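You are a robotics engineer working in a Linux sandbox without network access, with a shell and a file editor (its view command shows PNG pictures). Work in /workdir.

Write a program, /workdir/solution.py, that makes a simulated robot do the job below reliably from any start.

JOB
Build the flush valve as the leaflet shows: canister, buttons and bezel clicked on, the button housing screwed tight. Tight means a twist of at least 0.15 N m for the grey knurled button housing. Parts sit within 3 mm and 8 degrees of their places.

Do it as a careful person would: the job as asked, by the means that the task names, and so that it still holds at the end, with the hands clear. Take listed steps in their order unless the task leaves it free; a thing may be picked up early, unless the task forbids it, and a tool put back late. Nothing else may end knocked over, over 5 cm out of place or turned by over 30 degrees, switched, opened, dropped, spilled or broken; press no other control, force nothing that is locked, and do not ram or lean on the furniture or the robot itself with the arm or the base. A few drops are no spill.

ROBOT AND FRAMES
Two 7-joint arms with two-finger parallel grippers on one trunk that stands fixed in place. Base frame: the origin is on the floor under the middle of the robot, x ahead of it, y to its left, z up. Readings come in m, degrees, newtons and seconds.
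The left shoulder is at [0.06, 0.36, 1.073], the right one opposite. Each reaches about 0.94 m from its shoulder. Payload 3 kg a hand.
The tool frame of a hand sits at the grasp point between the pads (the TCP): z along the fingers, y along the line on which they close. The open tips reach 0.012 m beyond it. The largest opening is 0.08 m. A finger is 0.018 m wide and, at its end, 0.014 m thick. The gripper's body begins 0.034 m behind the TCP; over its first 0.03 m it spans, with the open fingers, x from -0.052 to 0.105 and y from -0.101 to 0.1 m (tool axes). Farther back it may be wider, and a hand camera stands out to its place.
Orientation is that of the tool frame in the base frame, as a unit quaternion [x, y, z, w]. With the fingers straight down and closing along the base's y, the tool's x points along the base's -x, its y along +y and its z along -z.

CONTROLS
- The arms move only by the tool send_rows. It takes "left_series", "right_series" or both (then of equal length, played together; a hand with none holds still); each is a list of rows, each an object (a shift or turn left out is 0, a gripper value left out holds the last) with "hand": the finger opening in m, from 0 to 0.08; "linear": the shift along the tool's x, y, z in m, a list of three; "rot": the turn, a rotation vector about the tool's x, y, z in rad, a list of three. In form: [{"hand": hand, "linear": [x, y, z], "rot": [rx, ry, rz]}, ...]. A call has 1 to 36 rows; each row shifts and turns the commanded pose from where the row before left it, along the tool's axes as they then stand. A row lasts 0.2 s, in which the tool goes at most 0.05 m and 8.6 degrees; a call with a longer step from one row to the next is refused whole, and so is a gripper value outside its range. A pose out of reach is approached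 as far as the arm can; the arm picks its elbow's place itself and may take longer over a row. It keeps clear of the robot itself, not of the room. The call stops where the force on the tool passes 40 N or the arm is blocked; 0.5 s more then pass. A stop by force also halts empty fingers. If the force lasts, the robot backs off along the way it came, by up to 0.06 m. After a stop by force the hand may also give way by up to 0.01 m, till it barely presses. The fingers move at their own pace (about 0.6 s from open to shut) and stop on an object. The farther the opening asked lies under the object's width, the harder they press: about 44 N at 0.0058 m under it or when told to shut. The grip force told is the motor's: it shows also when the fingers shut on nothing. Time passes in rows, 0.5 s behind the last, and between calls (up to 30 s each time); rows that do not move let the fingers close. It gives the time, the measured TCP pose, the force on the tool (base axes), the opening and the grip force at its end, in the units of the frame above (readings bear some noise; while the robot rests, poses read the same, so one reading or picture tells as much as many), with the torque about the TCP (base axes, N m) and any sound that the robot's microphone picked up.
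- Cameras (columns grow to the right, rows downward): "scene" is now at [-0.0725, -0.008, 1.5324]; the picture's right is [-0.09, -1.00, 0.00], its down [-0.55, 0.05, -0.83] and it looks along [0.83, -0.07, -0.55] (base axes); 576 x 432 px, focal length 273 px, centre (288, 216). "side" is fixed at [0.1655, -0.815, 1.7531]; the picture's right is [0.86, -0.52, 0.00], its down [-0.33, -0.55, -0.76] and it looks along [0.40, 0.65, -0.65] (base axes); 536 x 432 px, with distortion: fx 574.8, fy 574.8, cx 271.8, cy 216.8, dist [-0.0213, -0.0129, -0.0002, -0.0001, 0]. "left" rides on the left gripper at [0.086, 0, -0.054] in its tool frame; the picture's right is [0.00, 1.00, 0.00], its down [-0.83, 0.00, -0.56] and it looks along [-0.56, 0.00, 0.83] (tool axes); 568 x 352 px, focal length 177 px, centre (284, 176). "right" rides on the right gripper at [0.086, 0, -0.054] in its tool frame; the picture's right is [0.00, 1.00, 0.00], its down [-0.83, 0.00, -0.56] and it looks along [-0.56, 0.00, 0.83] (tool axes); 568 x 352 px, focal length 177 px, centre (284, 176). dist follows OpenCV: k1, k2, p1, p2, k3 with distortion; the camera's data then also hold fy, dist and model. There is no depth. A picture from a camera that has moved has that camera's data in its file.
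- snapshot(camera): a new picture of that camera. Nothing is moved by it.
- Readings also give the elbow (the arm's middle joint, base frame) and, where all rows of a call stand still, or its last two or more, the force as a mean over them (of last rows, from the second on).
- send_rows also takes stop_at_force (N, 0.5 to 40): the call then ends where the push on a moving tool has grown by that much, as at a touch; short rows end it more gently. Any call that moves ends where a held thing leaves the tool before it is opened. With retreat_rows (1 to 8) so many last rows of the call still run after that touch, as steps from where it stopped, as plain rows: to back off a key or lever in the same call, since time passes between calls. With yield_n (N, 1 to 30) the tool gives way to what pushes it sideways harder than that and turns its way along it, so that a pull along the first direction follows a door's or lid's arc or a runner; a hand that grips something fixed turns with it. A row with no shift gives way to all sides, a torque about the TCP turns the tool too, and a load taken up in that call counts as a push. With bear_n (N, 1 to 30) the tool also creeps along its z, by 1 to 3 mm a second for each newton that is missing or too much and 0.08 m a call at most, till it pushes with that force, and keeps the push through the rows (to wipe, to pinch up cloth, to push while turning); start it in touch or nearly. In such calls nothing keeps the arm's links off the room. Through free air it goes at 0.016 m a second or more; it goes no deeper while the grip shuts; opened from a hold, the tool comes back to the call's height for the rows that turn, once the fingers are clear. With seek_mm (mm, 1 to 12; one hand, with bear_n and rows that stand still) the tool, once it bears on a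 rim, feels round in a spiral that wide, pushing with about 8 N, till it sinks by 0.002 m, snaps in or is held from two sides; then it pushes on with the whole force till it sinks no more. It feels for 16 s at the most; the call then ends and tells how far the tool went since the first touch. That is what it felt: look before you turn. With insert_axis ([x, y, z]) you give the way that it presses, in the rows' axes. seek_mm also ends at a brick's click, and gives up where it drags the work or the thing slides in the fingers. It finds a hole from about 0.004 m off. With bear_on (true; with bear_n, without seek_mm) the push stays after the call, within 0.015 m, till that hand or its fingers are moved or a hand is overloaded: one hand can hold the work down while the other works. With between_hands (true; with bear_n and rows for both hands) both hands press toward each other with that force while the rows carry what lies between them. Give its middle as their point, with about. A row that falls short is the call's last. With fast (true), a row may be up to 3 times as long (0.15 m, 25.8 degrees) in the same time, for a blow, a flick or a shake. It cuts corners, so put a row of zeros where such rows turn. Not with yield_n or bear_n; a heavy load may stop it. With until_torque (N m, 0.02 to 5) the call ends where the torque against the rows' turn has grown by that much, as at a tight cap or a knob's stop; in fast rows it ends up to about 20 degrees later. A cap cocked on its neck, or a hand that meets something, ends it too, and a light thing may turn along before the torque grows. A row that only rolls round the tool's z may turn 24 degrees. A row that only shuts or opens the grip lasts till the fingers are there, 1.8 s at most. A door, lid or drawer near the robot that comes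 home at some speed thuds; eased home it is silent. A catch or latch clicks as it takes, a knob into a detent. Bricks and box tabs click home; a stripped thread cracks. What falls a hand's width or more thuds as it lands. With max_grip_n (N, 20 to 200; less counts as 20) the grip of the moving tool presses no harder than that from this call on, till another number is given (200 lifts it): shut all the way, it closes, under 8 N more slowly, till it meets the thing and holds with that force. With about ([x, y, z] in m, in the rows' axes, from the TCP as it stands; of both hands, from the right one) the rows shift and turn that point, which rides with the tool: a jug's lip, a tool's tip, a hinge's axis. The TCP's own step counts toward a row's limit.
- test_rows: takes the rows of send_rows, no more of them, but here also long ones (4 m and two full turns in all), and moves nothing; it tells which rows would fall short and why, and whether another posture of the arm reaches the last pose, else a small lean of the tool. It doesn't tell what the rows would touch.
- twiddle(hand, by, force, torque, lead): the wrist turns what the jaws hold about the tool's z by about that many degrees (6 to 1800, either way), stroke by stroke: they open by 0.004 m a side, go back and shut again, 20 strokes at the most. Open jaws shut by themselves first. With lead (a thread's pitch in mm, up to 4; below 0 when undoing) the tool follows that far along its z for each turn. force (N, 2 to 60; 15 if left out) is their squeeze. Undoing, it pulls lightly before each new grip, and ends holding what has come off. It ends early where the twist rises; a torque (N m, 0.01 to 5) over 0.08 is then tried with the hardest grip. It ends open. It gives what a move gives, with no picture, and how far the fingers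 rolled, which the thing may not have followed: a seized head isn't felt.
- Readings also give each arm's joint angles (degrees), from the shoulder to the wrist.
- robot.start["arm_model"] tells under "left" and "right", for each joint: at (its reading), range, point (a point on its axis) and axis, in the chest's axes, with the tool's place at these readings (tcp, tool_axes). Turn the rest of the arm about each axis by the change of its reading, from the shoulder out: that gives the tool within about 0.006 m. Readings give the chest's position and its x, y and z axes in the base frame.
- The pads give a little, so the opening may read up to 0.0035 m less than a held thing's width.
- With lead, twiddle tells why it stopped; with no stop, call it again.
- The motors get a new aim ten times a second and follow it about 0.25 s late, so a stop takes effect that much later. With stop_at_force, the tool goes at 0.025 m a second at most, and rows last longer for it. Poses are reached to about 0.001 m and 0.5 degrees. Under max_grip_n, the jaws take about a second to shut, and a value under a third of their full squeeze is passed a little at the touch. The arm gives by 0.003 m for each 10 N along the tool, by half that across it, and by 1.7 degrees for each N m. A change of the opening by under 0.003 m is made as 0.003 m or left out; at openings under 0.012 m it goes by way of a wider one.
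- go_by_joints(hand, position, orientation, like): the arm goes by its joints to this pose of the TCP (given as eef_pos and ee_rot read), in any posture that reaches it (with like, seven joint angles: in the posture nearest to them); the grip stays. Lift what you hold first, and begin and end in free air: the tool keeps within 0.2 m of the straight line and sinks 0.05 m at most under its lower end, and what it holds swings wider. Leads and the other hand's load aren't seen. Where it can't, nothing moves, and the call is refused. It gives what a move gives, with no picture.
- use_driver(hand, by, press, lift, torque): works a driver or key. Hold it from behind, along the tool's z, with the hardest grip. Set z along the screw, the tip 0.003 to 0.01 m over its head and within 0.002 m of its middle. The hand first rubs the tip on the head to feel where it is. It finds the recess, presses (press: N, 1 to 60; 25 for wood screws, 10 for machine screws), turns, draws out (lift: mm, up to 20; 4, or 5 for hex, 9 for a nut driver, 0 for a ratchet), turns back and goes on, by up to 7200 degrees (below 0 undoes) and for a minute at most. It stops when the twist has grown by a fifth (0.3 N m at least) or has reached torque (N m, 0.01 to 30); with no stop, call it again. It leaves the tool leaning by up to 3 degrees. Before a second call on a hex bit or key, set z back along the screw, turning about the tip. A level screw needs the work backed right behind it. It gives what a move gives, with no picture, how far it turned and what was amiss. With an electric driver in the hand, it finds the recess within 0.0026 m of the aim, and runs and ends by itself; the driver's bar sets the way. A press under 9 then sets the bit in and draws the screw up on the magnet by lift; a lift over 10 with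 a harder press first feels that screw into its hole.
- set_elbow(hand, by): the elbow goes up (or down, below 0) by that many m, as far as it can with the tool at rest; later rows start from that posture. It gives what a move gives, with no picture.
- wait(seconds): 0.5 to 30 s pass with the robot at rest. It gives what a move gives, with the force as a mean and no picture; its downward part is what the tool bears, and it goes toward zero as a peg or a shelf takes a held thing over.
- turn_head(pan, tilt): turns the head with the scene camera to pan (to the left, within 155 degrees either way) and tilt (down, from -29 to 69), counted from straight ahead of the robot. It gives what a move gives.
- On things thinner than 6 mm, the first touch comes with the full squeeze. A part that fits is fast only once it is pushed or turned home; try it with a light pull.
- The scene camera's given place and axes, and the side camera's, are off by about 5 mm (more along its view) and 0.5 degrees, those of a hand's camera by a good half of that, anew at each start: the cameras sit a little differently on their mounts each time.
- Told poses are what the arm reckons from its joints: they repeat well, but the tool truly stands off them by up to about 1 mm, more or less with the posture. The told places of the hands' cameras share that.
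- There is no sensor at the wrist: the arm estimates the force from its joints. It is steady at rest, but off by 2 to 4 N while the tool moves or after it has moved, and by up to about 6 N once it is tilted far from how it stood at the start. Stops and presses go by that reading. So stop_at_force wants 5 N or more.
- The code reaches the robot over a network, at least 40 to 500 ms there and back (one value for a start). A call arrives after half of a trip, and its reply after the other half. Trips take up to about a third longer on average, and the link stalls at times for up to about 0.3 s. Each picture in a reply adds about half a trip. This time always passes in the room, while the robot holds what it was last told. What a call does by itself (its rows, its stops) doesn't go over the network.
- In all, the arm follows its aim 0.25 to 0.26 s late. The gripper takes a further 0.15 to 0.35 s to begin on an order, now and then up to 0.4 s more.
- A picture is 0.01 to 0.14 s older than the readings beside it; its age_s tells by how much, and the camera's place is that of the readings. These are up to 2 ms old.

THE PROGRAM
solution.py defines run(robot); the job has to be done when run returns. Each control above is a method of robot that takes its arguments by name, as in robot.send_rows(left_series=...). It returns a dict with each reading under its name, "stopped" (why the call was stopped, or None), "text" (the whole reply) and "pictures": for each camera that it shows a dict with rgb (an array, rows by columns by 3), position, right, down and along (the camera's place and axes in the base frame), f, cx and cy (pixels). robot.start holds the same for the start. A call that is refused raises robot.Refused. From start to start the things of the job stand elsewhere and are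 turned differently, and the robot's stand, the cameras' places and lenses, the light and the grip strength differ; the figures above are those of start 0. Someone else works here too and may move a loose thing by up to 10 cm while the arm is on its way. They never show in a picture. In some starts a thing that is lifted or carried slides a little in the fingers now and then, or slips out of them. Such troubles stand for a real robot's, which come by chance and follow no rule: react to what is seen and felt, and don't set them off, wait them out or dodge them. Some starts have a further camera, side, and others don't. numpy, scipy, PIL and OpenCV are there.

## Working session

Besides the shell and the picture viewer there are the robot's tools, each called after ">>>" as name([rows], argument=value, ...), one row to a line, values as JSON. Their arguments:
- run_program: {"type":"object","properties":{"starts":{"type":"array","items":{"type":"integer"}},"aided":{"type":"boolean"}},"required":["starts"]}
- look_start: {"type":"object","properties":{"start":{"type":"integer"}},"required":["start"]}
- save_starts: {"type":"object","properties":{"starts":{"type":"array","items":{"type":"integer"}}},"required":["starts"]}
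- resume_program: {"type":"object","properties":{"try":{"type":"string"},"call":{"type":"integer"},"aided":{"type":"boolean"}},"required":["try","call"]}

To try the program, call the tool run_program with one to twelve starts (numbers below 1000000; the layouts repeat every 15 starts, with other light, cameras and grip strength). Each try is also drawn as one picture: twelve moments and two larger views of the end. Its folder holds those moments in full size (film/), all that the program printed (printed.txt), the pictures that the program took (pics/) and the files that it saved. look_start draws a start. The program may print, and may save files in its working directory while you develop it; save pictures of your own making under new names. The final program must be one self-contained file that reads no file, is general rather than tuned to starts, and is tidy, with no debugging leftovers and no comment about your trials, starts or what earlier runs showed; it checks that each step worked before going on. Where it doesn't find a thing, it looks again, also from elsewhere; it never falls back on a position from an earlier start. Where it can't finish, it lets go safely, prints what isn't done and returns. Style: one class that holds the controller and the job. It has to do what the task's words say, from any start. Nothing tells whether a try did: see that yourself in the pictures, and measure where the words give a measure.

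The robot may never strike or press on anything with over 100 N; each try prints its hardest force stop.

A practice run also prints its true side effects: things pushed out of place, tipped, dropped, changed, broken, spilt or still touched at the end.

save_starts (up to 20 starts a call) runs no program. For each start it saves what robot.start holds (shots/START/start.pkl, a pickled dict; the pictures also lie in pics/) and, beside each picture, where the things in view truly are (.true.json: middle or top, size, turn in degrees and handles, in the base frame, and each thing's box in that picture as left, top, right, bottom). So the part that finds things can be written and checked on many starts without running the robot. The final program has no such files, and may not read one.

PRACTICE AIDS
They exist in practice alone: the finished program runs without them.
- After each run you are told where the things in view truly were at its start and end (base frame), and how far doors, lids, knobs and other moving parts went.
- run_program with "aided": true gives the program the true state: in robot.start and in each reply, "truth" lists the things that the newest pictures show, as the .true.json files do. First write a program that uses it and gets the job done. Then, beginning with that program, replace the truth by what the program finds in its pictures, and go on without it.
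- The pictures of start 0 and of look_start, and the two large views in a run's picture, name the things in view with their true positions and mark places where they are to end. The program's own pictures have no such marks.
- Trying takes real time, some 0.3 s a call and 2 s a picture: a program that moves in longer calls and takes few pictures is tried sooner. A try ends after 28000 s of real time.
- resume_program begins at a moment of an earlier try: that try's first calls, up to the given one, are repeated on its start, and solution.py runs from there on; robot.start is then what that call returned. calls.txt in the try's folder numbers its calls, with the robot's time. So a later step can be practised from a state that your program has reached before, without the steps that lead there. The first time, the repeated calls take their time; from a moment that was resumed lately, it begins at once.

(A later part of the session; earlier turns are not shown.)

```bash
cd /workdir && ls && wc -l src/*.py && cat mk.sh && cat src/a_head.py
```

```text
__pycache__
base.py
e1.py
e2.py
e3.py
e4.py
kin.py
lay.py
leaflets.pkl
m1.py
m2.py
meas.py
mk.sh
mont.py
o1.py
o10.py
o2.py
o3.py
o4.py
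o5.py
o6.py
o7.py
o8.py
o9.py
off.py
pics
runs
shots
sm.py
solution.py
src
src_v1
src_v2
src_v3
start0
val5.pkl
  399 src/a_head.py
  299 src/b_robot.py
  236 src/b_search.py
  501 src/c_job.py
   78 src/dev.py
    8 src/x1.py
   11 src/x2.py
   12 src/x3.py
   24 src/x4.py
    9 src/x5.py
   19 src/x6.py
   27 src/x7.py
 1623 total
#!/bin/bash
# mk.sh xfile [state.pkl ...]
cd /workdir/src; cat [a-c]_*.py dev.py > ../solution.py; x=$1; shift
if [ -n "$1" ]; then echo "BLOB=[" >> ../solution.py; for f in "$@"; do echo "'$(base64 -w0 /workdir/$f)'," >> ../solution.py; done; echo "]" >> ../solution.py; fi
cat $x.py >> ../solution.py; python -m py_compile ../solution.py
"""Builds the dual flush valve of the leaflet with two arms and their hand cameras."""
from collections import namedtuple
from contextlib import suppress
from functools import lru_cache
from itertools import product
from types import SimpleNamespace

import cv2
import numpy as np
from scipy.spatial.transform import Rotation

MM = 0.001
TABLE = 0.74
UP = np.array([0.0, 0.0, 1.0])
HANDS = ('left', 'right')

# The robot. SENSE is the sign of the last joint's turn when the hand turns left.
SHOULDER = {'left': np.array([0.06, 0.36, 1.073]), 'right': np.array([0.06, -0.36, 1.073])}
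SENSE = {'left': 1, 'right': -1}
UPPER_ARM, FOREARM, FOREARM_SKEW, WRIST_BACK, WRIST_SIDE = 0.3265, 0.3925, 0.211, 0.207, 0.088
FINGERS_DOWN = np.diag([-1.0, 1.0, -1.0])
CAMERA_PLACE = np.array([0.086, 0.0, -0.054])
CAMERA_AXES = Rotation.from_matrix([[0, -0.8274, -0.5616], [1, 0, 0], [0, -0.5616, 0.8274]]).as_matrix()

# Parts as upright cylinders in mm: x, y, radius (below 0: a bore), foot, top, and the edges
# that show well in a picture (t: top rim, b: bottom rim, s: the two sides).
SHAPES = {
    'seat': [(0, 0, 46.3, 0, 11.5, 't'), (0, 0, 31.2, 11, 35.3, 'ts'), (0, 0, 7.9, 35, 83, 'ts'),
             (0, 0, 6.1, 83, 84.8, 't'), (58, 0, 19, 0, 50.7, 'ts'), (58, 0, -15.6, 20, 50.7, 't')],
    'washer': [(0, 0, 23, 0, 6, 'tb'), (0, 0, -9, 0, 6, 't')],
    'tube': [(0, 0, 23.3, 0, 3.5, 'tb'), (0, 0, 11.3, 3.5, 104, 'ts'), (0, 0, -9, 0, 104, '')],
    'float': [(0, 0, 22.5, 0, 31.5, 'tsb'), (0, 0, -12.4, 0, 31.5, 't')],
    'ring': [(0, 0, 18.8, 0, 9.5, 't'), (0, 0, -12.8, 0, 9.5, 't')],
    'canister': [(0, 0, 28.8, 0, 85, 'tsb'), (0, 0, 16.5, 85, 111.5, 'ts'), (0, 0, -12.3, 0, 111.5, 't')],
    'pipe': [(0, 0, 15, 0, 125, 'tsb'), (0, 0, -11.5, 0, 125, 't')],
    'brace': [(-29, 0, 22.6, 0, 10, 't'), (29, 0, 22.6, 0, 10, 't'), (-15, 0, 22.5, 0, 10, ''),
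              (0, 0, 22.5, 0, 10, ''), (15, 0, 22.5, 0, 10, ''), (-29, 0, -16.9, 0, 10, 't'),
              (29, 0, -16.9, 0, 10, 't')],
    'housing': [(0, 0, 27.4, 0, 24, 'sb'), (0, 0, 24, 24, 40, 'ts'), (-9.5, 0, -6.8, 25, 40, 't'),
                (13.5, 0, -5.3, 25, 40, 't'), (0, 0, -17, 0, 11, '')],
    'green rod': [(0, 0, 4.7, 0, 30, 'ts')],
    'blue rod': [(0, 0, 6.2, 0, 30, 'ts')],
    'small button': [(0, 0, 8.0, 0, 17.3, 't'), (0, 0, 3, 17, 18, 't')],
    'large button': [(0, 0, 11.4, 0, 17.3, 't'), (0, 0, 4.5, 17, 18, 't')],
    'bezel': [(0, 0, 27.2, 0, 33, 't'), (-9.5, 0, -12.3, 0, 33, 't'), (13.5, 0, -9, 0, 33, 't'),
              (0, 0, -24.3, 0, 15.5, '')],
    'board': [(x, 0, 30, 0, 8, '') for x in range(-75, 76, 25)]
             + [(-70, 0, 6, 8, 28, ''), (-15, 0, 10, 8, 18, ''), (25, 0, 8, 8, 18, ''), (70, 0, 11, 8, 35, '')],
}
CYLINDERS = {name: np.array([c[:5] for c in shape], float) * MM for name, shape in SHAPES.items()}

# Colours against the table's: the logs of red over green, of blue over green and of the brightness.
COLOURS = {
    'seat': (-0.07, 0.11, 0.1), 'washer': (1.43, -0.16, -1.3), 'tube': (-0.05, 0.11, -1.5),
    'float': (0.03, -1.36, -0.25), 'ring': (-0.07, 0.12, -0.1), 'canister': (-0.75, 0.85, -1.05),
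    'pipe': (-0.06, 0.11, 0.1), 'brace': (0.59, -0.85, -0.55), 'housing': (-0.1, 0.19, 0.05),
    'green rod': (-0.85, -0.7, -1.2), 'blue rod': (-0.65, 0.85, -1.05), 'small button': (-0.09, 0.1, -0.1),
    'large button': (-0.08, 0.16, 0.0), 'bezel': (-0.08, 0.11, -0.3),
}
# The parts that come on the board: how far along it, and how high they stand (mm).
ON_BOARD = {'washer': (-70, 18), 'blue rod': (-15, 8), 'green rod': (25, 8), 'pipe': (70, 8)}
# How far the top end dips, in degrees, when a part lies on its side.
DIPS = {'tube': 6.8, 'housing': 11}
CELL = 0.002
# A lead to a lost thing: its score, where it points, and the poses that it gives.
Lead = namedtuple('Lead', 'score place poses')
LIKELY, SURE = 0.52, 0.66
HALF = {'left': np.array([0.75, 0.19, TABLE]), 'right': np.array([0.75, -0.19, TABLE])}

# The steps of the leaflet, in mm, N and degrees. mate: the part that takes it; place: its foot on that
# part; entry: how far above that place it first meets something; width, grip: the pads' distance and
# least height on it; floor: how far the fingertips may go down; push: the force for threading it on;
# click: the force that clicks it home; symmetry: the turn after which it fits again (0: any).
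Step = namedtuple('Step', 'mate place entry width grip floor push click symmetry')
STEPS = {
    'seat': Step(None, (0, 0, 0), 0, 16, 74, 36, 8, 0, 360),
    'washer': Step('seat', (0, 0, 36), 49, 46, 5, -10, 6, 0, 0),
    'tube': Step('seat', (0, 0, 42), 43, 22.6, 92, 0, 10, 0, 0),
    'float': Step('tube', (0, 0, 4), 100, 44.8, 25, 0, 8, 0, 0),
    'ring': Step('tube', (0, 0, 36), 68, 37.2, 0, 0, 7, 0, 0),
    'canister': Step('seat', (0, 0, 36), 110, 33, 102, 85, 12, 28, 0),
    'pipe': Step('seat', (58, 0, 22), 28, 30, 114, 0, 12, 0, 0),
    'brace': Step('canister', (29, 0, 85), 27, 45, 0, 0, 8, 0, 180),
    'housing': Step('canister', (0, 0, 101), 11, 48, 0, 23, 10, 0, 360),
    'green rod': Step('housing', (13.5, 0, 24), 16, 9.5, 29, 0, 8, 0, 0),
    'blue rod': Step('housing', (-9.5, 0, 24), 16, 12.5, 29, 0, 8, 0, 0),
    'small button': Step('housing', (13.5, 0, 45), 9, 16.5, 0, 0, 11, 14, 0),
    'large button': Step('housing', (-9.5, 0, 45), 9, 24, 0, 0, 11, 14, 0),
    'bezel': Step('housing', (0, 0, 24.5), 38.5, 54.5, 24, 0, 9, 18, 360),
}
PLAY = 0.012
# The housing's thread: the turn until it seats and how far it sinks by that, the twist that counts as tight,
# and how far the clamped brace is dragged round before the pipe stops it.
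THREAD_TURN, THREAD_LENGTH, TIGHT, BRACE_PLAY = 733, 0.006, 0.26, 9
NUDGES = [r * MM * np.array([np.cos(a), np.sin(a), 0]) for r, count in ((0, 1), (0.7, 4), (1.4, 6))
          for a in np.arange(count) * 2 * np.pi / count + r]


def pose(p, R=None):
    """The 4 x 4 matrix of a place and a turn."""
    T = np.eye(4)
    T[:3, 3] = p
    if R is not None:
        T[:3, :3] = R
    return T


def apply(T, points):
    return np.asarray(points) @ T[:3, :3].T + T[:3, 3]


def invert(T):
    return pose(-T[:3, :3].T @ T[:3, 3], T[:3, :3].T)


def shifted(T, by):
    return pose(T[:3, 3] + by, T[:3, :3])


def turn(rotvec):
    return Rotation.from_rotvec(rotvec).as_matrix()


def yawed(degrees):
    return turn(UP * np.radians(degrees))


def yaw_of(T):
    return np.degrees(np.arctan2(T[1, 0], T[0, 0]))


def tilt_of(T):
    return np.degrees(np.arccos(np.clip(T[2, 2], -1, 1)))


def heading_along(T):
    """Where the top end of a lying part points."""
    return np.degrees(np.arctan2(T[1, 2], T[0, 2]))


def toppled(T):
    return tilt_of(T) > 45


def askew(T):
    return tilt_of(T) > 5


def leaning(name, T):
    return askew(T) and abs(abs(tilt_of(T) - 90) - DIPS.get(name, 0)) > 8


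def spun(things, about, degrees):
    """The things' poses, turned about the upright through a point."""
    return {name: pose(about, yawed(degrees)) @ shifted(T, -about) for name, T in things.items()}


def difference(A, B):
    """How far two poses are apart, a radian counting as 0.1 m."""
    return np.linalg.norm((A - B)[:3, 3]) + 0.1 * Rotation.from_matrix(A[:3, :3] @ B[:3, :3].T).magnitude()


def wrap(degrees, period=360):
    return (degrees + period / 2) % period - period / 2


def hand_axes(heading, pitch=0.0):
    """Fingers down, the camera looking along the heading, the tips leaning that way by pitch."""
    return yawed(heading) @ turn([0, -np.radians(pitch), 0]) @ FINGERS_DOWN


def bearing(hand, p):
    return np.degrees(np.arctan2(p[1] - SHOULDER[hand][1], p[0] - SHOULDER[hand][0]))


def lean_of(T):
    """The least turn that takes the fingers from straight down to where they point, as a rotation vector."""
    axis = np.cross(T[:3, 2], UP)
    return axis / (np.linalg.norm(axis) + 1e-9) * np.radians(180 - tilt_of(T))


def wrist_roll(hand, T):
    """About what the last joint would read at this tool pose without the lean."""
    across = turn(-lean_of(T)) @ T[:3, 1]
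    return wrap(SENSE[hand] * (np.degrees(np.arctan2(-across[0], across[1])) - bearing(hand, T[:3, 3])) + 45) - 45


def heading_of(hand, T):
    """The hand's heading, counted the way round that the last joint permits."""
    return bearing(hand, T[:3, 3]) + SENSE[hand] * wrist_roll(hand, T)


def posture(hand, T):
    """With the elbow up: how far the arm could still stretch, the wrist's place and its three joint angles."""
    fingers = T[:3, 2]
    flange = T[:3, 3] - WRIST_BACK * fingers
    forearm = flange - SHOULDER[hand]
    for _ in range(3):
        side = forearm - (forearm @ fingers) * fingers
        side /= np.linalg.norm(side) + 1e-9
        wrist = flange - WRIST_SIDE * side
        span = np.linalg.norm(wrist - SHOULDER[hand])
        bend = np.arccos(min((FOREARM ** 2 + span ** 2 - UPPER_ARM ** 2) / (2 * FOREARM * span), 1))
        dip = np.arcsin((SHOULDER[hand] - wrist)[2] / span) + bend + FOREARM_SKEW
        out, across, _ = yawed(bearing(hand, wrist)).T
        forearm = np.cos(dip) * out - np.sin(dip) * UP
    hinge = np.cross(side, fingers)
    angles = np.degrees([np.arctan2(np.cross(across, hinge) @ forearm, across @ hinge), np.arccos(forearm @ fingers),
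                         SENSE[hand] * np.arctan2(np.cross(T[:3, 1], hinge) @ fingers, T[:3, 1] @ hinge)])
    return SimpleNamespace(spare=UPPER_ARM + FOREARM - span, wrist=wrist, twist=abs(angles[0]), bend=angles[1],
                           roll=wrap(angles[2] + 45) - 45)


def spare_reach(hand, T):
    return posture(hand, T).spare


def within_reach(hand, T):
    """The pose, drawn toward the shoulder if the arm would be stretched out there."""
    arm = posture(hand, T)
    inward = (SHOULDER[hand] - arm.wrist) * [1, 1, 0]
    return shifted(T, inward / np.linalg.norm(inward) * max(0.005 - arm.spare, 0))


def grid(xs, ys, zs):
    return np.stack(np.meshgrid(xs, ys, zs), -1).reshape(-1, 3)


def table_cells(middle, depth, width):
    """A map of points on the table, reaching that far from the middle along x and y."""
    xs, ys = middle[0] + np.arange(-depth, depth, CELL), middle[1] + np.arange(-width, width, CELL)
    return grid(xs, ys, [TABLE]).reshape(len(ys), len(xs), 3)


def gripper_points(opening):
    """Points on the fingers, the body and the camera, in the tool frame."""
    finger = np.vstack([grid([-9, -3, 3, 9], [0, 7, 14], [12, 3, -6]),
                        grid([-10.5, 0, 10.5], [2, 11, 20], [-15]),
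                        grid([-10.5, 0, 10.5], [2, 14, 26], [-26])]) * MM + [0, opening / 2, 0]
    body = np.vstack([grid(np.linspace(-52, 36, 9), np.linspace(-101, 101, 19), [-34]),
                      grid([-52, 36], np.linspace(-101, 101, 11), [-55, -80, -105]),
                      grid(np.linspace(47, 105, 6), np.linspace(-30, 30, 6), [-34]),
                      grid([105], np.linspace(-30, 30, 5), [-50, -65, -80]),
                      grid([-60, 60], [-45, 0, 45], [-130, -170, -210])]) * MM
    return np.vstack([finger, finger * [1, -1, 1], body])


def inside_gripper(points, opening):
    x, y, z = np.abs(points[..., 0]), np.abs(points[..., 1]) - opening / 2, points[..., 2]
    finger = (x < 0.0115) & (z < 0.0135) & (y > -0.002) & (y < 0.016 + 0.3 * (0.012 - z))
    return finger | ((z < -0.032) & (x < 0.03))


def middle_of(name, T):
    return apply(T, UP * height_of(name) / 2)


def lowest(name, T):
    return apply(T, hull_points(name))[:, 2].min()


def lying_pose(name, p, heading):
    """A part that lies on its side with its middle over p, its top end pointing along the heading."""
    R = yawed(heading) @ turn([0, np.radians(90 + DIPS.get(name, 0)), 0])
    return pose(p - R[:, 2] * [1, 1, 0] * height_of(name) / 2 - UP * lowest(name, pose(np.zeros(3), R)), R)


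def jolted(name, T, dice):
    """The pose shifted and turned about the part's foot or middle by chance, and brought down again."""
    shift, *swing = dice.choice([(2, 4, 4), (4, 10, 10), (6, 25, 25), (3, 0, 15), (3, 0, 90)])
    pivot = apply(T, UP * height_of(name) * dice.choice([0, 0.5, 0.5]))
    moved = pose(pivot + dice.normal(0, shift * MM, 3), turn(dice.normal(0, np.radians(swing)[[0, 0, 1]]))) @ shifted(T, -pivot)
    return shifted(moved, UP * (dice.choice([max(lowest(name, T), TABLE), TABLE]) - lowest(name, moved)))


def apart(name, T, things):
    """Whether a part could be there without overlapping any of the things."""
    p = middle_of(name, T)[:2]
    return all(np.linalg.norm(middle_of(other, W)[:2] - p) > 0.8 * (CYLINDERS[name][0, 2] + CYLINDERS[other][0, 2])
               and np.linalg.norm(apply(W, CYLINDERS[other][:, :3] * [1, 1, 0])[:, :2] - p, axis=1).min() > 0.015
               for other, W in things.items() if other not in (name, 'board'))


def touches(name, points, margin):
    """Whether any of the points, given in the part's frame, comes within the margin of its outside."""
    return any(np.any((np.hypot(points[:, 0] - x, points[:, 1] - y) < r + margin)
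                      & (points[:, 2] > foot - margin) & (points[:, 2] < top + margin))
               for x, y, r, foot, top in CYLINDERS[name])


def inside_part(name, points):
    """Which points, given in the part's frame, lie in its material."""
    solid = np.zeros(points.shape[:-1], bool)
    for x, y, r, foot, top in CYLINDERS[name]:
        within = (points[..., 0] - x) ** 2 + (points[..., 1] - y) ** 2 < (r - 0.15 * MM) ** 2
        slack = 0.05 * MM if r < 0 else -0.05 * MM
        within &= (points[..., 2] > foot - abs(slack)) & (points[..., 2] < top + slack)
        solid = solid | within if r > 0 else solid & ~within
    return solid


def height_of(name):
    return CYLINDERS[name][:, 4].max()


def radius_of(name):
    c = CYLINDERS[name]
    return (np.hypot(c[:, 0], c[:, 1]) + c[:, 2]).max()


@lru_cache
def hull_points(name):
    """Points on the rims of a part, in its frame."""
    a = np.radians(np.arange(0, 360, 30))
    return np.vstack([np.c_[x + r * np.cos(a), y + r * np.sin(a), np.full(12, z)]
                      for x, y, r, foot, top in CYLINDERS[name] if r > 0 for z in (foot, top)])


@lru_cache
def core_points(name):
    """Points spread through the upper half of a part's material, in its frame."""
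    across = np.linspace(-1, 1, 25) * radius_of(name)
    points = grid(across, across, np.linspace(0.5, 0.95, 4) * height_of(name))
    points = points[inside_part(name, points)]
    return points[np.linspace(0, len(points) - 1, 80).astype(int)]


def outline(name, eye, lying):
    """Points and tangents of a part's edges as seen from eye, all in the part's frame."""
    points, tangents, outside = [], [], []
    for (x, y, r, foot, top), (*_, edges) in zip(CYLINDERS[name], SHAPES[name]):
        edges = 'tb' + 's' * int(r > 0) if lying else edges
        count = int(np.clip(abs(r) / MM * 3.5, 20, 64))
        a = (np.arange(count) + 0.3) * 2 * np.pi / count
        rings = [(a, np.full(count, z), dz) for z, dz, e in ((foot, 1, 'b'), (top, -1, 't')) if e in edges]
        away = np.hypot(eye[0] - x, eye[1] - y)
        if 's' in edges and away > 1.05 * r:
            z = np.linspace(foot, top, int(np.clip((top - foot) / MM / 2, 8, 30)) + 2)[1:-1]
            toward = np.arctan2(eye[1] - y, eye[0] - x)
            rings += [(np.full(len(z), toward + side * np.arccos(r / away)), z, 0) for side in (-1, 1)]
        for a, z, dz in rings:
            radial = np.c_[np.cos(a), np.sin(a), 0 * a]
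            points.append(np.c_[x + 0 * z, y + 0 * z, z] + abs(r) * radial)
            tangents.append(np.cross(UP, radial) if dz else np.tile(UP, (len(z), 1)))
            outside.append(points[-1] + (np.sign(r) * radial + dz * UP) * 0.3 * MM)
    real = ~inside_part(name, np.vstack(outside))
    return np.vstack(points)[real], np.vstack(tangents)[real]


def edge_offsets(image, pixels, normals, window):
    """How far along each normal the best edge within the window lies, and its contrast."""
    s = np.arange(-window - 1, window + 1.01, 0.25)
    along = normals[:, ::-1] * [1, -1]
    profile = 0
    for side in (-1, 0, 1):
        at = (pixels[:, None] + normals[:, None] * s[:, None] + side * along[:, None]).astype(np.float32)
        profile = profile + cv2.remap(image, at[..., 0], at[..., 1], cv2.INTER_CUBIC) / 3
    slope, s = np.linalg.norm(profile[:, 4:] - profile[:, :-4], axis=2), s[2:-2]
    peaks = slope[:, 1:-1] * ((slope[:, 1:-1] >= slope[:, :-2]) & (slope[:, 1:-1] > slope[:, 2:]))
    i = np.arange(len(pixels))
    j = (np.sqrt(peaks) * np.exp(-(s[1:-1] / window) ** 2)).argmax(1) + 1
    a, b, c = slope[i, j - 1], slope[i, j], slope[i, j + 1]
    return s[j] + np.clip(0.125 * (a - c) / np.minimum(a - 2 * b + c, -1e-6), -0.25, 0.25), peaks[i, j - 1]


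def edge_strength(image):
    """Near 1 on a clear edge and near 0 on a plain surface."""
    slope = sum(cv2.Sobel(image, -1, *order) ** 2 for order in ((1, 0), (0, 1))).sum(2) / 64
    return slope / (slope + 36)


def ring_support(field, radius):
    """For each cell of an edge field: how well edges follow a circle round it, and how much of that is seen."""
    cells = int(radius / CELL) + 3
    x, y = np.meshgrid(*[np.arange(-cells, cells + 1)] * 2)
    ring = np.exp(-(np.hypot(x, y) - radius / CELL) ** 2)
    angle = 2 * np.arctan2(y, x)
    cosine, sine, seen = (cv2.filter2D(layer, -1, np.float32(ring * wave / ring.sum()))
                          for layer, wave in zip(field, (np.cos(angle), np.sin(angle), 1)))
    return cosine + sine, seen


def side_view(name, heading):
    """A filter for the outline of a lying part from above: positive on its ends, negative on its sides."""
    cells = int(np.hypot(height_of(name) / 2, radius_of(name)) / CELL) + 4
    x, y = np.meshgrid(*[np.arange(-cells, cells + 1) * CELL] * 2)
    along, across = np.moveaxis(np.stack([x, y], -1) @ yawed(heading)[:2, :2], -1, 0)
    along, across, lines = along + height_of(name) / 2, np.abs(across), 0
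    for _, _, r, foot, top in CYLINDERS[name][CYLINDERS[name][:, 2] > 0]:
        lines = lines - np.exp(-((across - 1.06 * r) / (CELL + 0.05 * r)) ** 2) * ((along > foot) & (along < top))
        lines = lines + sum(np.exp(-((along - end) / (CELL + 0.1 * r)) ** 2) for end in (foot, top)) * (across < r) / 2
    return np.float32(lines / np.abs(lines).sum())


def peaks_of(scores, count):
    """The best local peaks in a stack of score maps, as (score, layer, row, column)."""
    best = cv2.GaussianBlur(scores.max(0), (0, 0), 1)
    cells = np.argwhere((best == cv2.dilate(best, np.ones((7, 7)))) & (best > 0.1))
    return sorted(((best[i, j], scores[:, i, j].argmax(), i, j) for i, j in cells), reverse=True)[:count]
```

```bash
cd /workdir && cat src/b_robot.py
```

```text
class Trouble(Exception):
    """A step did not work."""


class ValveBuilder:
    def __init__(self, robot):
        self.robot = robot
        self.reading = dict(robot.start)
        self.snaps = self.pops = 0
        self.aim = {hand: self.read_pose(hand) for hand in HANDS}
        self.offset = {hand: np.zeros(3) for hand in HANDS}
        self.mount = {hand: pose(CAMERA_PLACE, CAMERA_AXES) for hand in HANDS}
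        self.held = {hand: None for hand in HANDS}
        self.world = {}
        self.leaflet = None
        self.built = []
        self.lost = {}
        self.home = None
        self.turned = 0.0
        self.attempt = 0
        self.dice = np.random.default_rng(0)

    # ------------------------------------------------------------------ moving

    def call(self, control, **arguments):
        """Uses a control, counts the clicks that are heard, and notices when a part leaves the fingers."""
        try:
            reply = getattr(self.robot, control)(**arguments)
        except self.robot.Refused as refusal:
            raise Trouble(f'{control} was refused: {refusal}') from None
        self.reading.update(reply)
        self.note(control, arguments, reply)
        heard = reply.get('heard') or ''
        self.snaps, self.pops = self.snaps + heard.count('snap'), self.pops + heard.count('pop')
        for hand, held in self.held.items():
            if held and (self.opening(hand) < held.width - 0.006 or 'left the tool' in (reply['stopped'] or '')):
                self.aim[hand], self.held[hand] = self.read_pose(hand), None
                self.world[held.name] = self.tool(hand) @ held.pose
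                raise self.missing(held.name, f'the {held.name} slipped out of the fingers')
        return reply

    def missing(self, name, why):
        """Notes that a part has to be looked for, and gives the trouble to raise."""
        if name in self.built:
            self.lost['seat'] = self.world['seat'][:3, 3]
        else:
            self.lost[name] = middle_of(name, self.world.pop(name))
        return Trouble(why)

    def read_pose(self, hand):
        R = Rotation.from_quat(self.reading[hand + '_ee_rot']).as_matrix()
        return pose(self.reading[hand + '_eef_pos'], R)

    def tool(self, hand):
        """The measured tool pose, in the frame that this hand's camera reports in."""
        return shifted(self.read_pose(hand), self.offset[hand])

    def opening(self, hand):
        return self.reading[hand + '_gripper_width']

    def push(self, hand):
        """The upward force on the tool."""
        return self.reading[hand + '_contact_force'][2]

    def path(self, hand, start, goal, step):
        """Evenly spaced poses from start to goal, the wrist going round the way that it can."""
        first, last = heading_of(hand, start), heading_of(hand, goal)
        lean, swing, shift = lean_of(start), lean_of(goal) - lean_of(start), goal[:3, 3] - start[:3, 3]
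        angle = abs(last - first) + np.degrees(np.linalg.norm(swing))
        count = int(max(1, np.ceil(np.linalg.norm(shift) / step), np.ceil(angle / 8)))
        return [pose(start[:3, 3] + s * shift, turn(lean + s * swing) @ hand_axes(first + s * (last - first)))
                for s in np.arange(1, count + 1) / count]

    def move(self, hand, *goals, step=0.04, opening=None, rest=1, **options):
        """Takes the tool through the goals on straight lines. Returns why it stopped, or None."""
        poses = [self.aim[hand]]
        for goal in goals:
            poses += self.path(hand, poses[-1], shifted(goal, -self.offset[hand]), step)
            poses += poses[-1:]
        poses = poses[:-1] + poses[-1:] * rest
        poses[1:] = [within_reach(hand, T) for T in poses[1:]]
        rows = []
        for before, after in zip(poses, poses[1:]):
            change = invert(before) @ after
            rows.append({'linear': change[:3, 3].tolist(),
                         'rot': Rotation.from_matrix(change[:3, :3]).as_rotvec().tolist()})
        if opening is not None:
            rows[0]['hand'] = float(opening)
        for first in range(0, len(rows), 36):
            stopped = self.call('send_rows', **{hand + '_series': rows[first:first + 36]}, **options)['stopped']
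            if stopped:
                self.aim[hand] = self.read_pose(hand)
                return stopped
        miss = invert(poses[-1]) @ self.read_pose(hand)
        shift, swing = miss[:3, 3], Rotation.from_matrix(miss[:3, :3]).as_rotvec()
        size = np.linalg.norm(shift) + 0.1 * np.linalg.norm(swing)
        trust = 0.5 if size < 0.0015 else 1.0
        self.aim[hand] = poses[-1] @ pose(trust * shift, turn(trust * swing))
        return 'it fell short' if size > 0.012 else None

    def go(self, hand, *goals, **options):
        """A move through free air."""
        stopped = self.move(hand, *goals, **options)
        if stopped:
            raise Trouble(f'the {hand} arm stopped: {stopped}')

    def aimed(self, hand):
        return shifted(self.aim[hand], self.offset[hand])

    def set_fingers(self, hand, opening, **options):
        self.call('send_rows', **{hand + '_series': [{'hand': float(np.clip(opening, 0, 0.08))}, {}, {}]}, **options)

    def clearance(self, points, skip=()):
        """The least gap between these points and the known things, each as a column on the table."""
        gap = 1.0
        for name, T in self.world.items():
            if name in skip or np.linalg.norm(points[:, :2] - T[:2, 3], axis=1).min() > 0.15:
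                continue
            for x, y, r, foot, top in CYLINDERS[name]:
                if r > 0:
                    ends = apply(T, [[x, y, foot], [x, y, top]])
                    for end in np.linspace(*ends, 8) + UP * r if askew(T) else ends[1:]:
                        side = np.linalg.norm(points[:, :2] - end[:2], axis=1) - r
                        over = points[:, 2] - end[2]
                        outside = np.hypot(np.maximum(side, 0), np.maximum(over, 0))
                        gap = min(gap, np.where(outside > 0, outside, np.maximum(side, over)).min())
        return min(gap, self.leaflet_gap(points))

    def leaflet_gap(self, points):
        """The least gap between these points and the leaflet, which leans back on its stand."""
        if self.leaflet is None:
            return 1.0
        x, y, z = apply(invert(self.leaflet), points).T
        return np.maximum.reduce([np.abs(y) - 0.213, 0.342 * z - 0.94 * x, z - 0.265]).min() - 0.005

    def bulk(self, hand, opening=None):
        """Points of the gripper and of what it holds, in the tool frame."""
        points = gripper_points(self.opening(hand) if opening is None else opening)
        held = self.held[hand]
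        return np.vstack([points, apply(held.pose, hull_points(held.name))]) if held else points

    def travel(self, hand, goal, opening=None, rest=1):
        """Goes to the goal by way of a height that clears everything between."""
        start = self.aimed(hand)
        points = self.bulk(hand) if opening is None else np.vstack([self.bulk(hand), self.bulk(hand, opening)])

        def room(T):
            return min(self.clearance(apply(T, points)), apply(T, points)[:, 2].min() - TABLE + 0.004)

        def free(a, b, margin):
            return all(room(T) > margin for T in self.path(hand, a, b, 0.015))

        ends, step = min(room(start), room(goal)), 0.02 if self.held[hand] else 0.04
        if ends > 0.004 and free(start, goal, min(0.015, ends - 0.001)):
            return self.go(hand, goal, step=step, opening=opening, rest=rest)
        for z in np.arange(max(start[2, 3], goal[2, 3]), 1.15, 0.015):
            over = [shifted(T, UP * (z - T[2, 3])) for T in (start, goal)]
            if free(*over, 0.015):
                return self.go(hand, *over, goal, step=step, opening=opening, rest=rest)
        raise Trouble(f'no free way for the {hand} arm')

    def park(self, hand):
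        p = SHOULDER[hand] + [0.48, 0.06 * SENSE[hand], -0.08]
        if np.linalg.norm(self.aimed(hand)[:3, 3] - p) > 0.01:
            self.travel(hand, pose(p, hand_axes(bearing(hand, p))), rest=0)

    # ------------------------------------------------------------------ seeing

    def snap(self, hand):
        picture = self.call('snapshot', camera=hand)['pictures'][hand]
        axes = Rotation.from_matrix(np.array([picture[k] for k in ('right', 'down', 'along')]).T).as_matrix()
        tool = pose(picture['position'], axes) @ invert(pose(CAMERA_PLACE, CAMERA_AXES))
        self.offset[hand] += 0.6 * (tool[:3, 3] - self.tool(hand)[:3, 3])
        view = SimpleNamespace(hand=hand, tool=tool, f=picture['f'], centre=np.array([picture['cx'], picture['cy']]) - 0.5,
                               image=cv2.GaussianBlur(picture['rgb'].astype(np.float32), (0, 0), 0.6))
        view.strength, view.depth = edge_strength(view.image), self.gripper_depth(view, self.opening(hand))
        return view

    def gripper_depth(self, view, opening):
        """For each pixel, how far the camera can see before the gripper is in the way."""
        rows, columns = view.image.shape[:2]
        rays = grid(np.arange(2, columns, 4), np.arange(2, rows, 4), [view.f]) - [*view.centre, 0]
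        depths = np.arange(0.02, 0.14, 0.002)
        hits = np.array([inside_gripper(apply(self.mount[view.hand], rays * d / view.f), opening) for d in depths]).T
        depth = np.where(hits.any(1), depths[hits.argmax(1)], 9).reshape(len(range(2, rows, 4)), -1)
        return cv2.erode(cv2.resize(np.float32(depth), (columns, rows), interpolation=cv2.INTER_NEAREST), None)

    def camera(self, view):
        return view.tool @ self.mount[view.hand]

    def project(self, view, points):
        q = apply(invert(self.camera(view)), points)
        return q[..., :2] / np.maximum(q[..., 2:], 1e-3) * view.f + view.centre

    def in_picture(self, view, points):
        """Which points are in the picture and not behind the gripper."""
        pixels = self.project(view, points)
        size = np.array(view.depth.shape[::-1])
        at = np.clip(pixels, 0, size - 1).round().astype(int)
        camera = self.camera(view)
        return (np.all((pixels > 4) & (pixels < size - 5), axis=-1)
                & ((points - camera[:3, 3]) @ camera[:3, 2] < view.depth[at[..., 1], at[..., 0]]))

    def in_sight(self, view, points, things):
        """Which points are in the picture with none of the things before them."""
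        seen = self.in_picture(view, points)
        rays = self.camera(view)[:3, 3] - points
        length = np.linalg.norm(rays, axis=1, keepdims=True)
        steps = np.r_[np.arange(0.7, 8, 0.9), np.arange(8, 40, 2), np.arange(40, 200, 4)] * MM
        trail = points[:, None] + np.minimum(steps / length, 1)[..., None] * rays[:, None]
        for name, T in things.items():
            middle = middle_of(name, T) - points
            along = np.clip((middle * rays).sum(1, keepdims=True) / length ** 2, 0, 1)
            near = seen & (np.linalg.norm(middle - along * rays, axis=1) < radius_of(name) + height_of(name) / 2)
            if near.any():
                seen[near] = ~inside_part(name, apply(invert(T), trail[near])).any(1)
        return seen

    def things_in(self, view):
        held = self.held[view.hand]
        return {**self.world, held.name: view.tool @ held.pose} if held else dict(self.world)

    def edges_of(self, view, name, placed):
        """The points and tangents of a placed part's edges that this view shows, in the part's frame."""
        T = placed[name]
        points, tangents = outline(name, apply(invert(T), self.camera(view)[:3, 3]), askew(T))
        seen = self.in_sight(view, apply(T, points), {**self.things_in(view), **placed})
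        return points[seen], tangents[seen]

    def match(self, view, T, edges, window):
        """For each edge point: its place, its miss in pixels, the contrast, and pixels per m of shift."""
        points = apply(T, edges[0])
        pixels = self.project(view, points)
        tangents = self.project(view, apply(T, edges[0] + 1e-4 * edges[1])) - pixels
        normals = tangents[:, ::-1] * [1, -1] / (np.linalg.norm(tangents, axis=1, keepdims=True) + 1e-9)
        miss, contrast = edge_offsets(view.image, pixels, normals, window)
        camera = self.camera(view)
        depth = (points - camera[:3, 3]) @ camera[:3, 2]
        slope = np.c_[normals * view.f, -(normals * (pixels - view.centre)).sum(1)] / depth[:, None]
        return points, miss, contrast, slope @ camera[:3, :3].T

    @staticmethod
    def weights(miss, contrast, window):
        return np.clip((contrast - 3) / 15, 0, 1) / (1 + (miss / max(0.35, window / 4)) ** 2) ** 2

    def fit(self, things, views, spread, windows=(5, 3, 2, 1.5, 1.5), in_hand=False):
        """Moves the things as one onto their edges in the views; in_hand: poses are in the tool frame.

        spread: how far off they may be along (mm) and about (degrees) the frame's x, y, z.
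        Returns their new poses and the share of their edges that were found there."""
        prior = np.diag(1 / (np.array(spread, float) * np.repeat([MM, np.pi / 180], 3) + 1e-7) ** 2)
        frames = [view.tool if in_hand else np.eye(4) for view in views]
        pivot = np.mean([middle_of(name, T) for name, T in things.items()], axis=0)
        motion, moved, edges, found, total = np.zeros(6), things, {}, 0, 0
        for round_, window in enumerate(windows):
            normal, pull, found, total = prior.copy(), -prior @ motion, 0, 0
            for k, (view, frame) in enumerate(zip(views, frames)):
                placed = {name: frame @ T for name, T in moved.items()}
                for name, T in placed.items():
                    if round_ % 2 == 0:
                        edges[k, name] = self.edges_of(view, name, placed)
                    if len(edges[k, name][0]):
                        points, miss, contrast, slope = self.match(view, T, edges[k, name], window)
                        lever = np.cross(points - apply(frame, pivot + motion[:3]), slope)
                        jacobian = np.c_[slope @ frame[:3, :3], lever @ frame[:3, :3]]
                        weighted = jacobian.T * self.weights(miss, contrast, window)
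                        normal, pull = normal + weighted @ jacobian, pull + weighted @ miss
                        found += ((np.abs(miss) < 0.7) & (contrast > 5)).sum()
                        total += len(miss)
            motion += np.linalg.solve(normal, pull)
            change = pose(pivot + motion[:3], turn(motion[3:])) @ pose(-pivot)
            moved = {name: change @ T for name, T in things.items()}
        return moved, found / max(total, 20)

    def calibrate(self, hand, views, names, windows=(4, 3, 2, 1.5, 1.5)):
        """Refines the camera's mount together with the places of the named parts."""
        count = 6 + 3 * len(names)
        prior = np.diag(1 / np.r_[[5 * MM] * 3, [0.008] * 3, [3 * MM, 3 * MM, 0.05] * len(names)] ** 2)
        for window in windows:
            normal, pull = prior.copy(), np.zeros(count)
            for k, name in enumerate(names):
                T = self.world[name]
                for view in views:
                    edge = self.edges_of(view, name, {name: T})
                    if len(edge[0]):
                        points, miss, contrast, slope = self.match(view, T, edge, window)
                        jacobian = np.zeros((len(miss), count))
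                        jacobian[:, :3] = -slope @ view.tool[:3, :3]
                        jacobian[:, 3:6] = -np.cross(points - self.camera(view)[:3, 3], slope) @ view.tool[:3, :3]
                        jacobian[:, 6 + 3 * k:9 + 3 * k] = np.c_[slope[:, :2], np.cross(points - T[:3, 3], slope)[:, 2]]
                        weighted = jacobian.T * self.weights(miss, contrast, window)
                        normal, pull = normal + weighted @ jacobian, pull + weighted @ miss
            change = np.linalg.solve(normal, pull)
            mount = self.mount[hand]
            self.mount[hand] = pose(mount[:3, 3] + change[:3], turn(change[3:6]) @ mount[:3, :3])
            for name, (dx, dy, angle) in zip(names, change[6:].reshape(-1, 3)):
                T = self.world[name]
                self.world[name] = pose(T[:3, 3] + [dx, dy, 0], turn(UP * angle) @ T[:3, :3])
```

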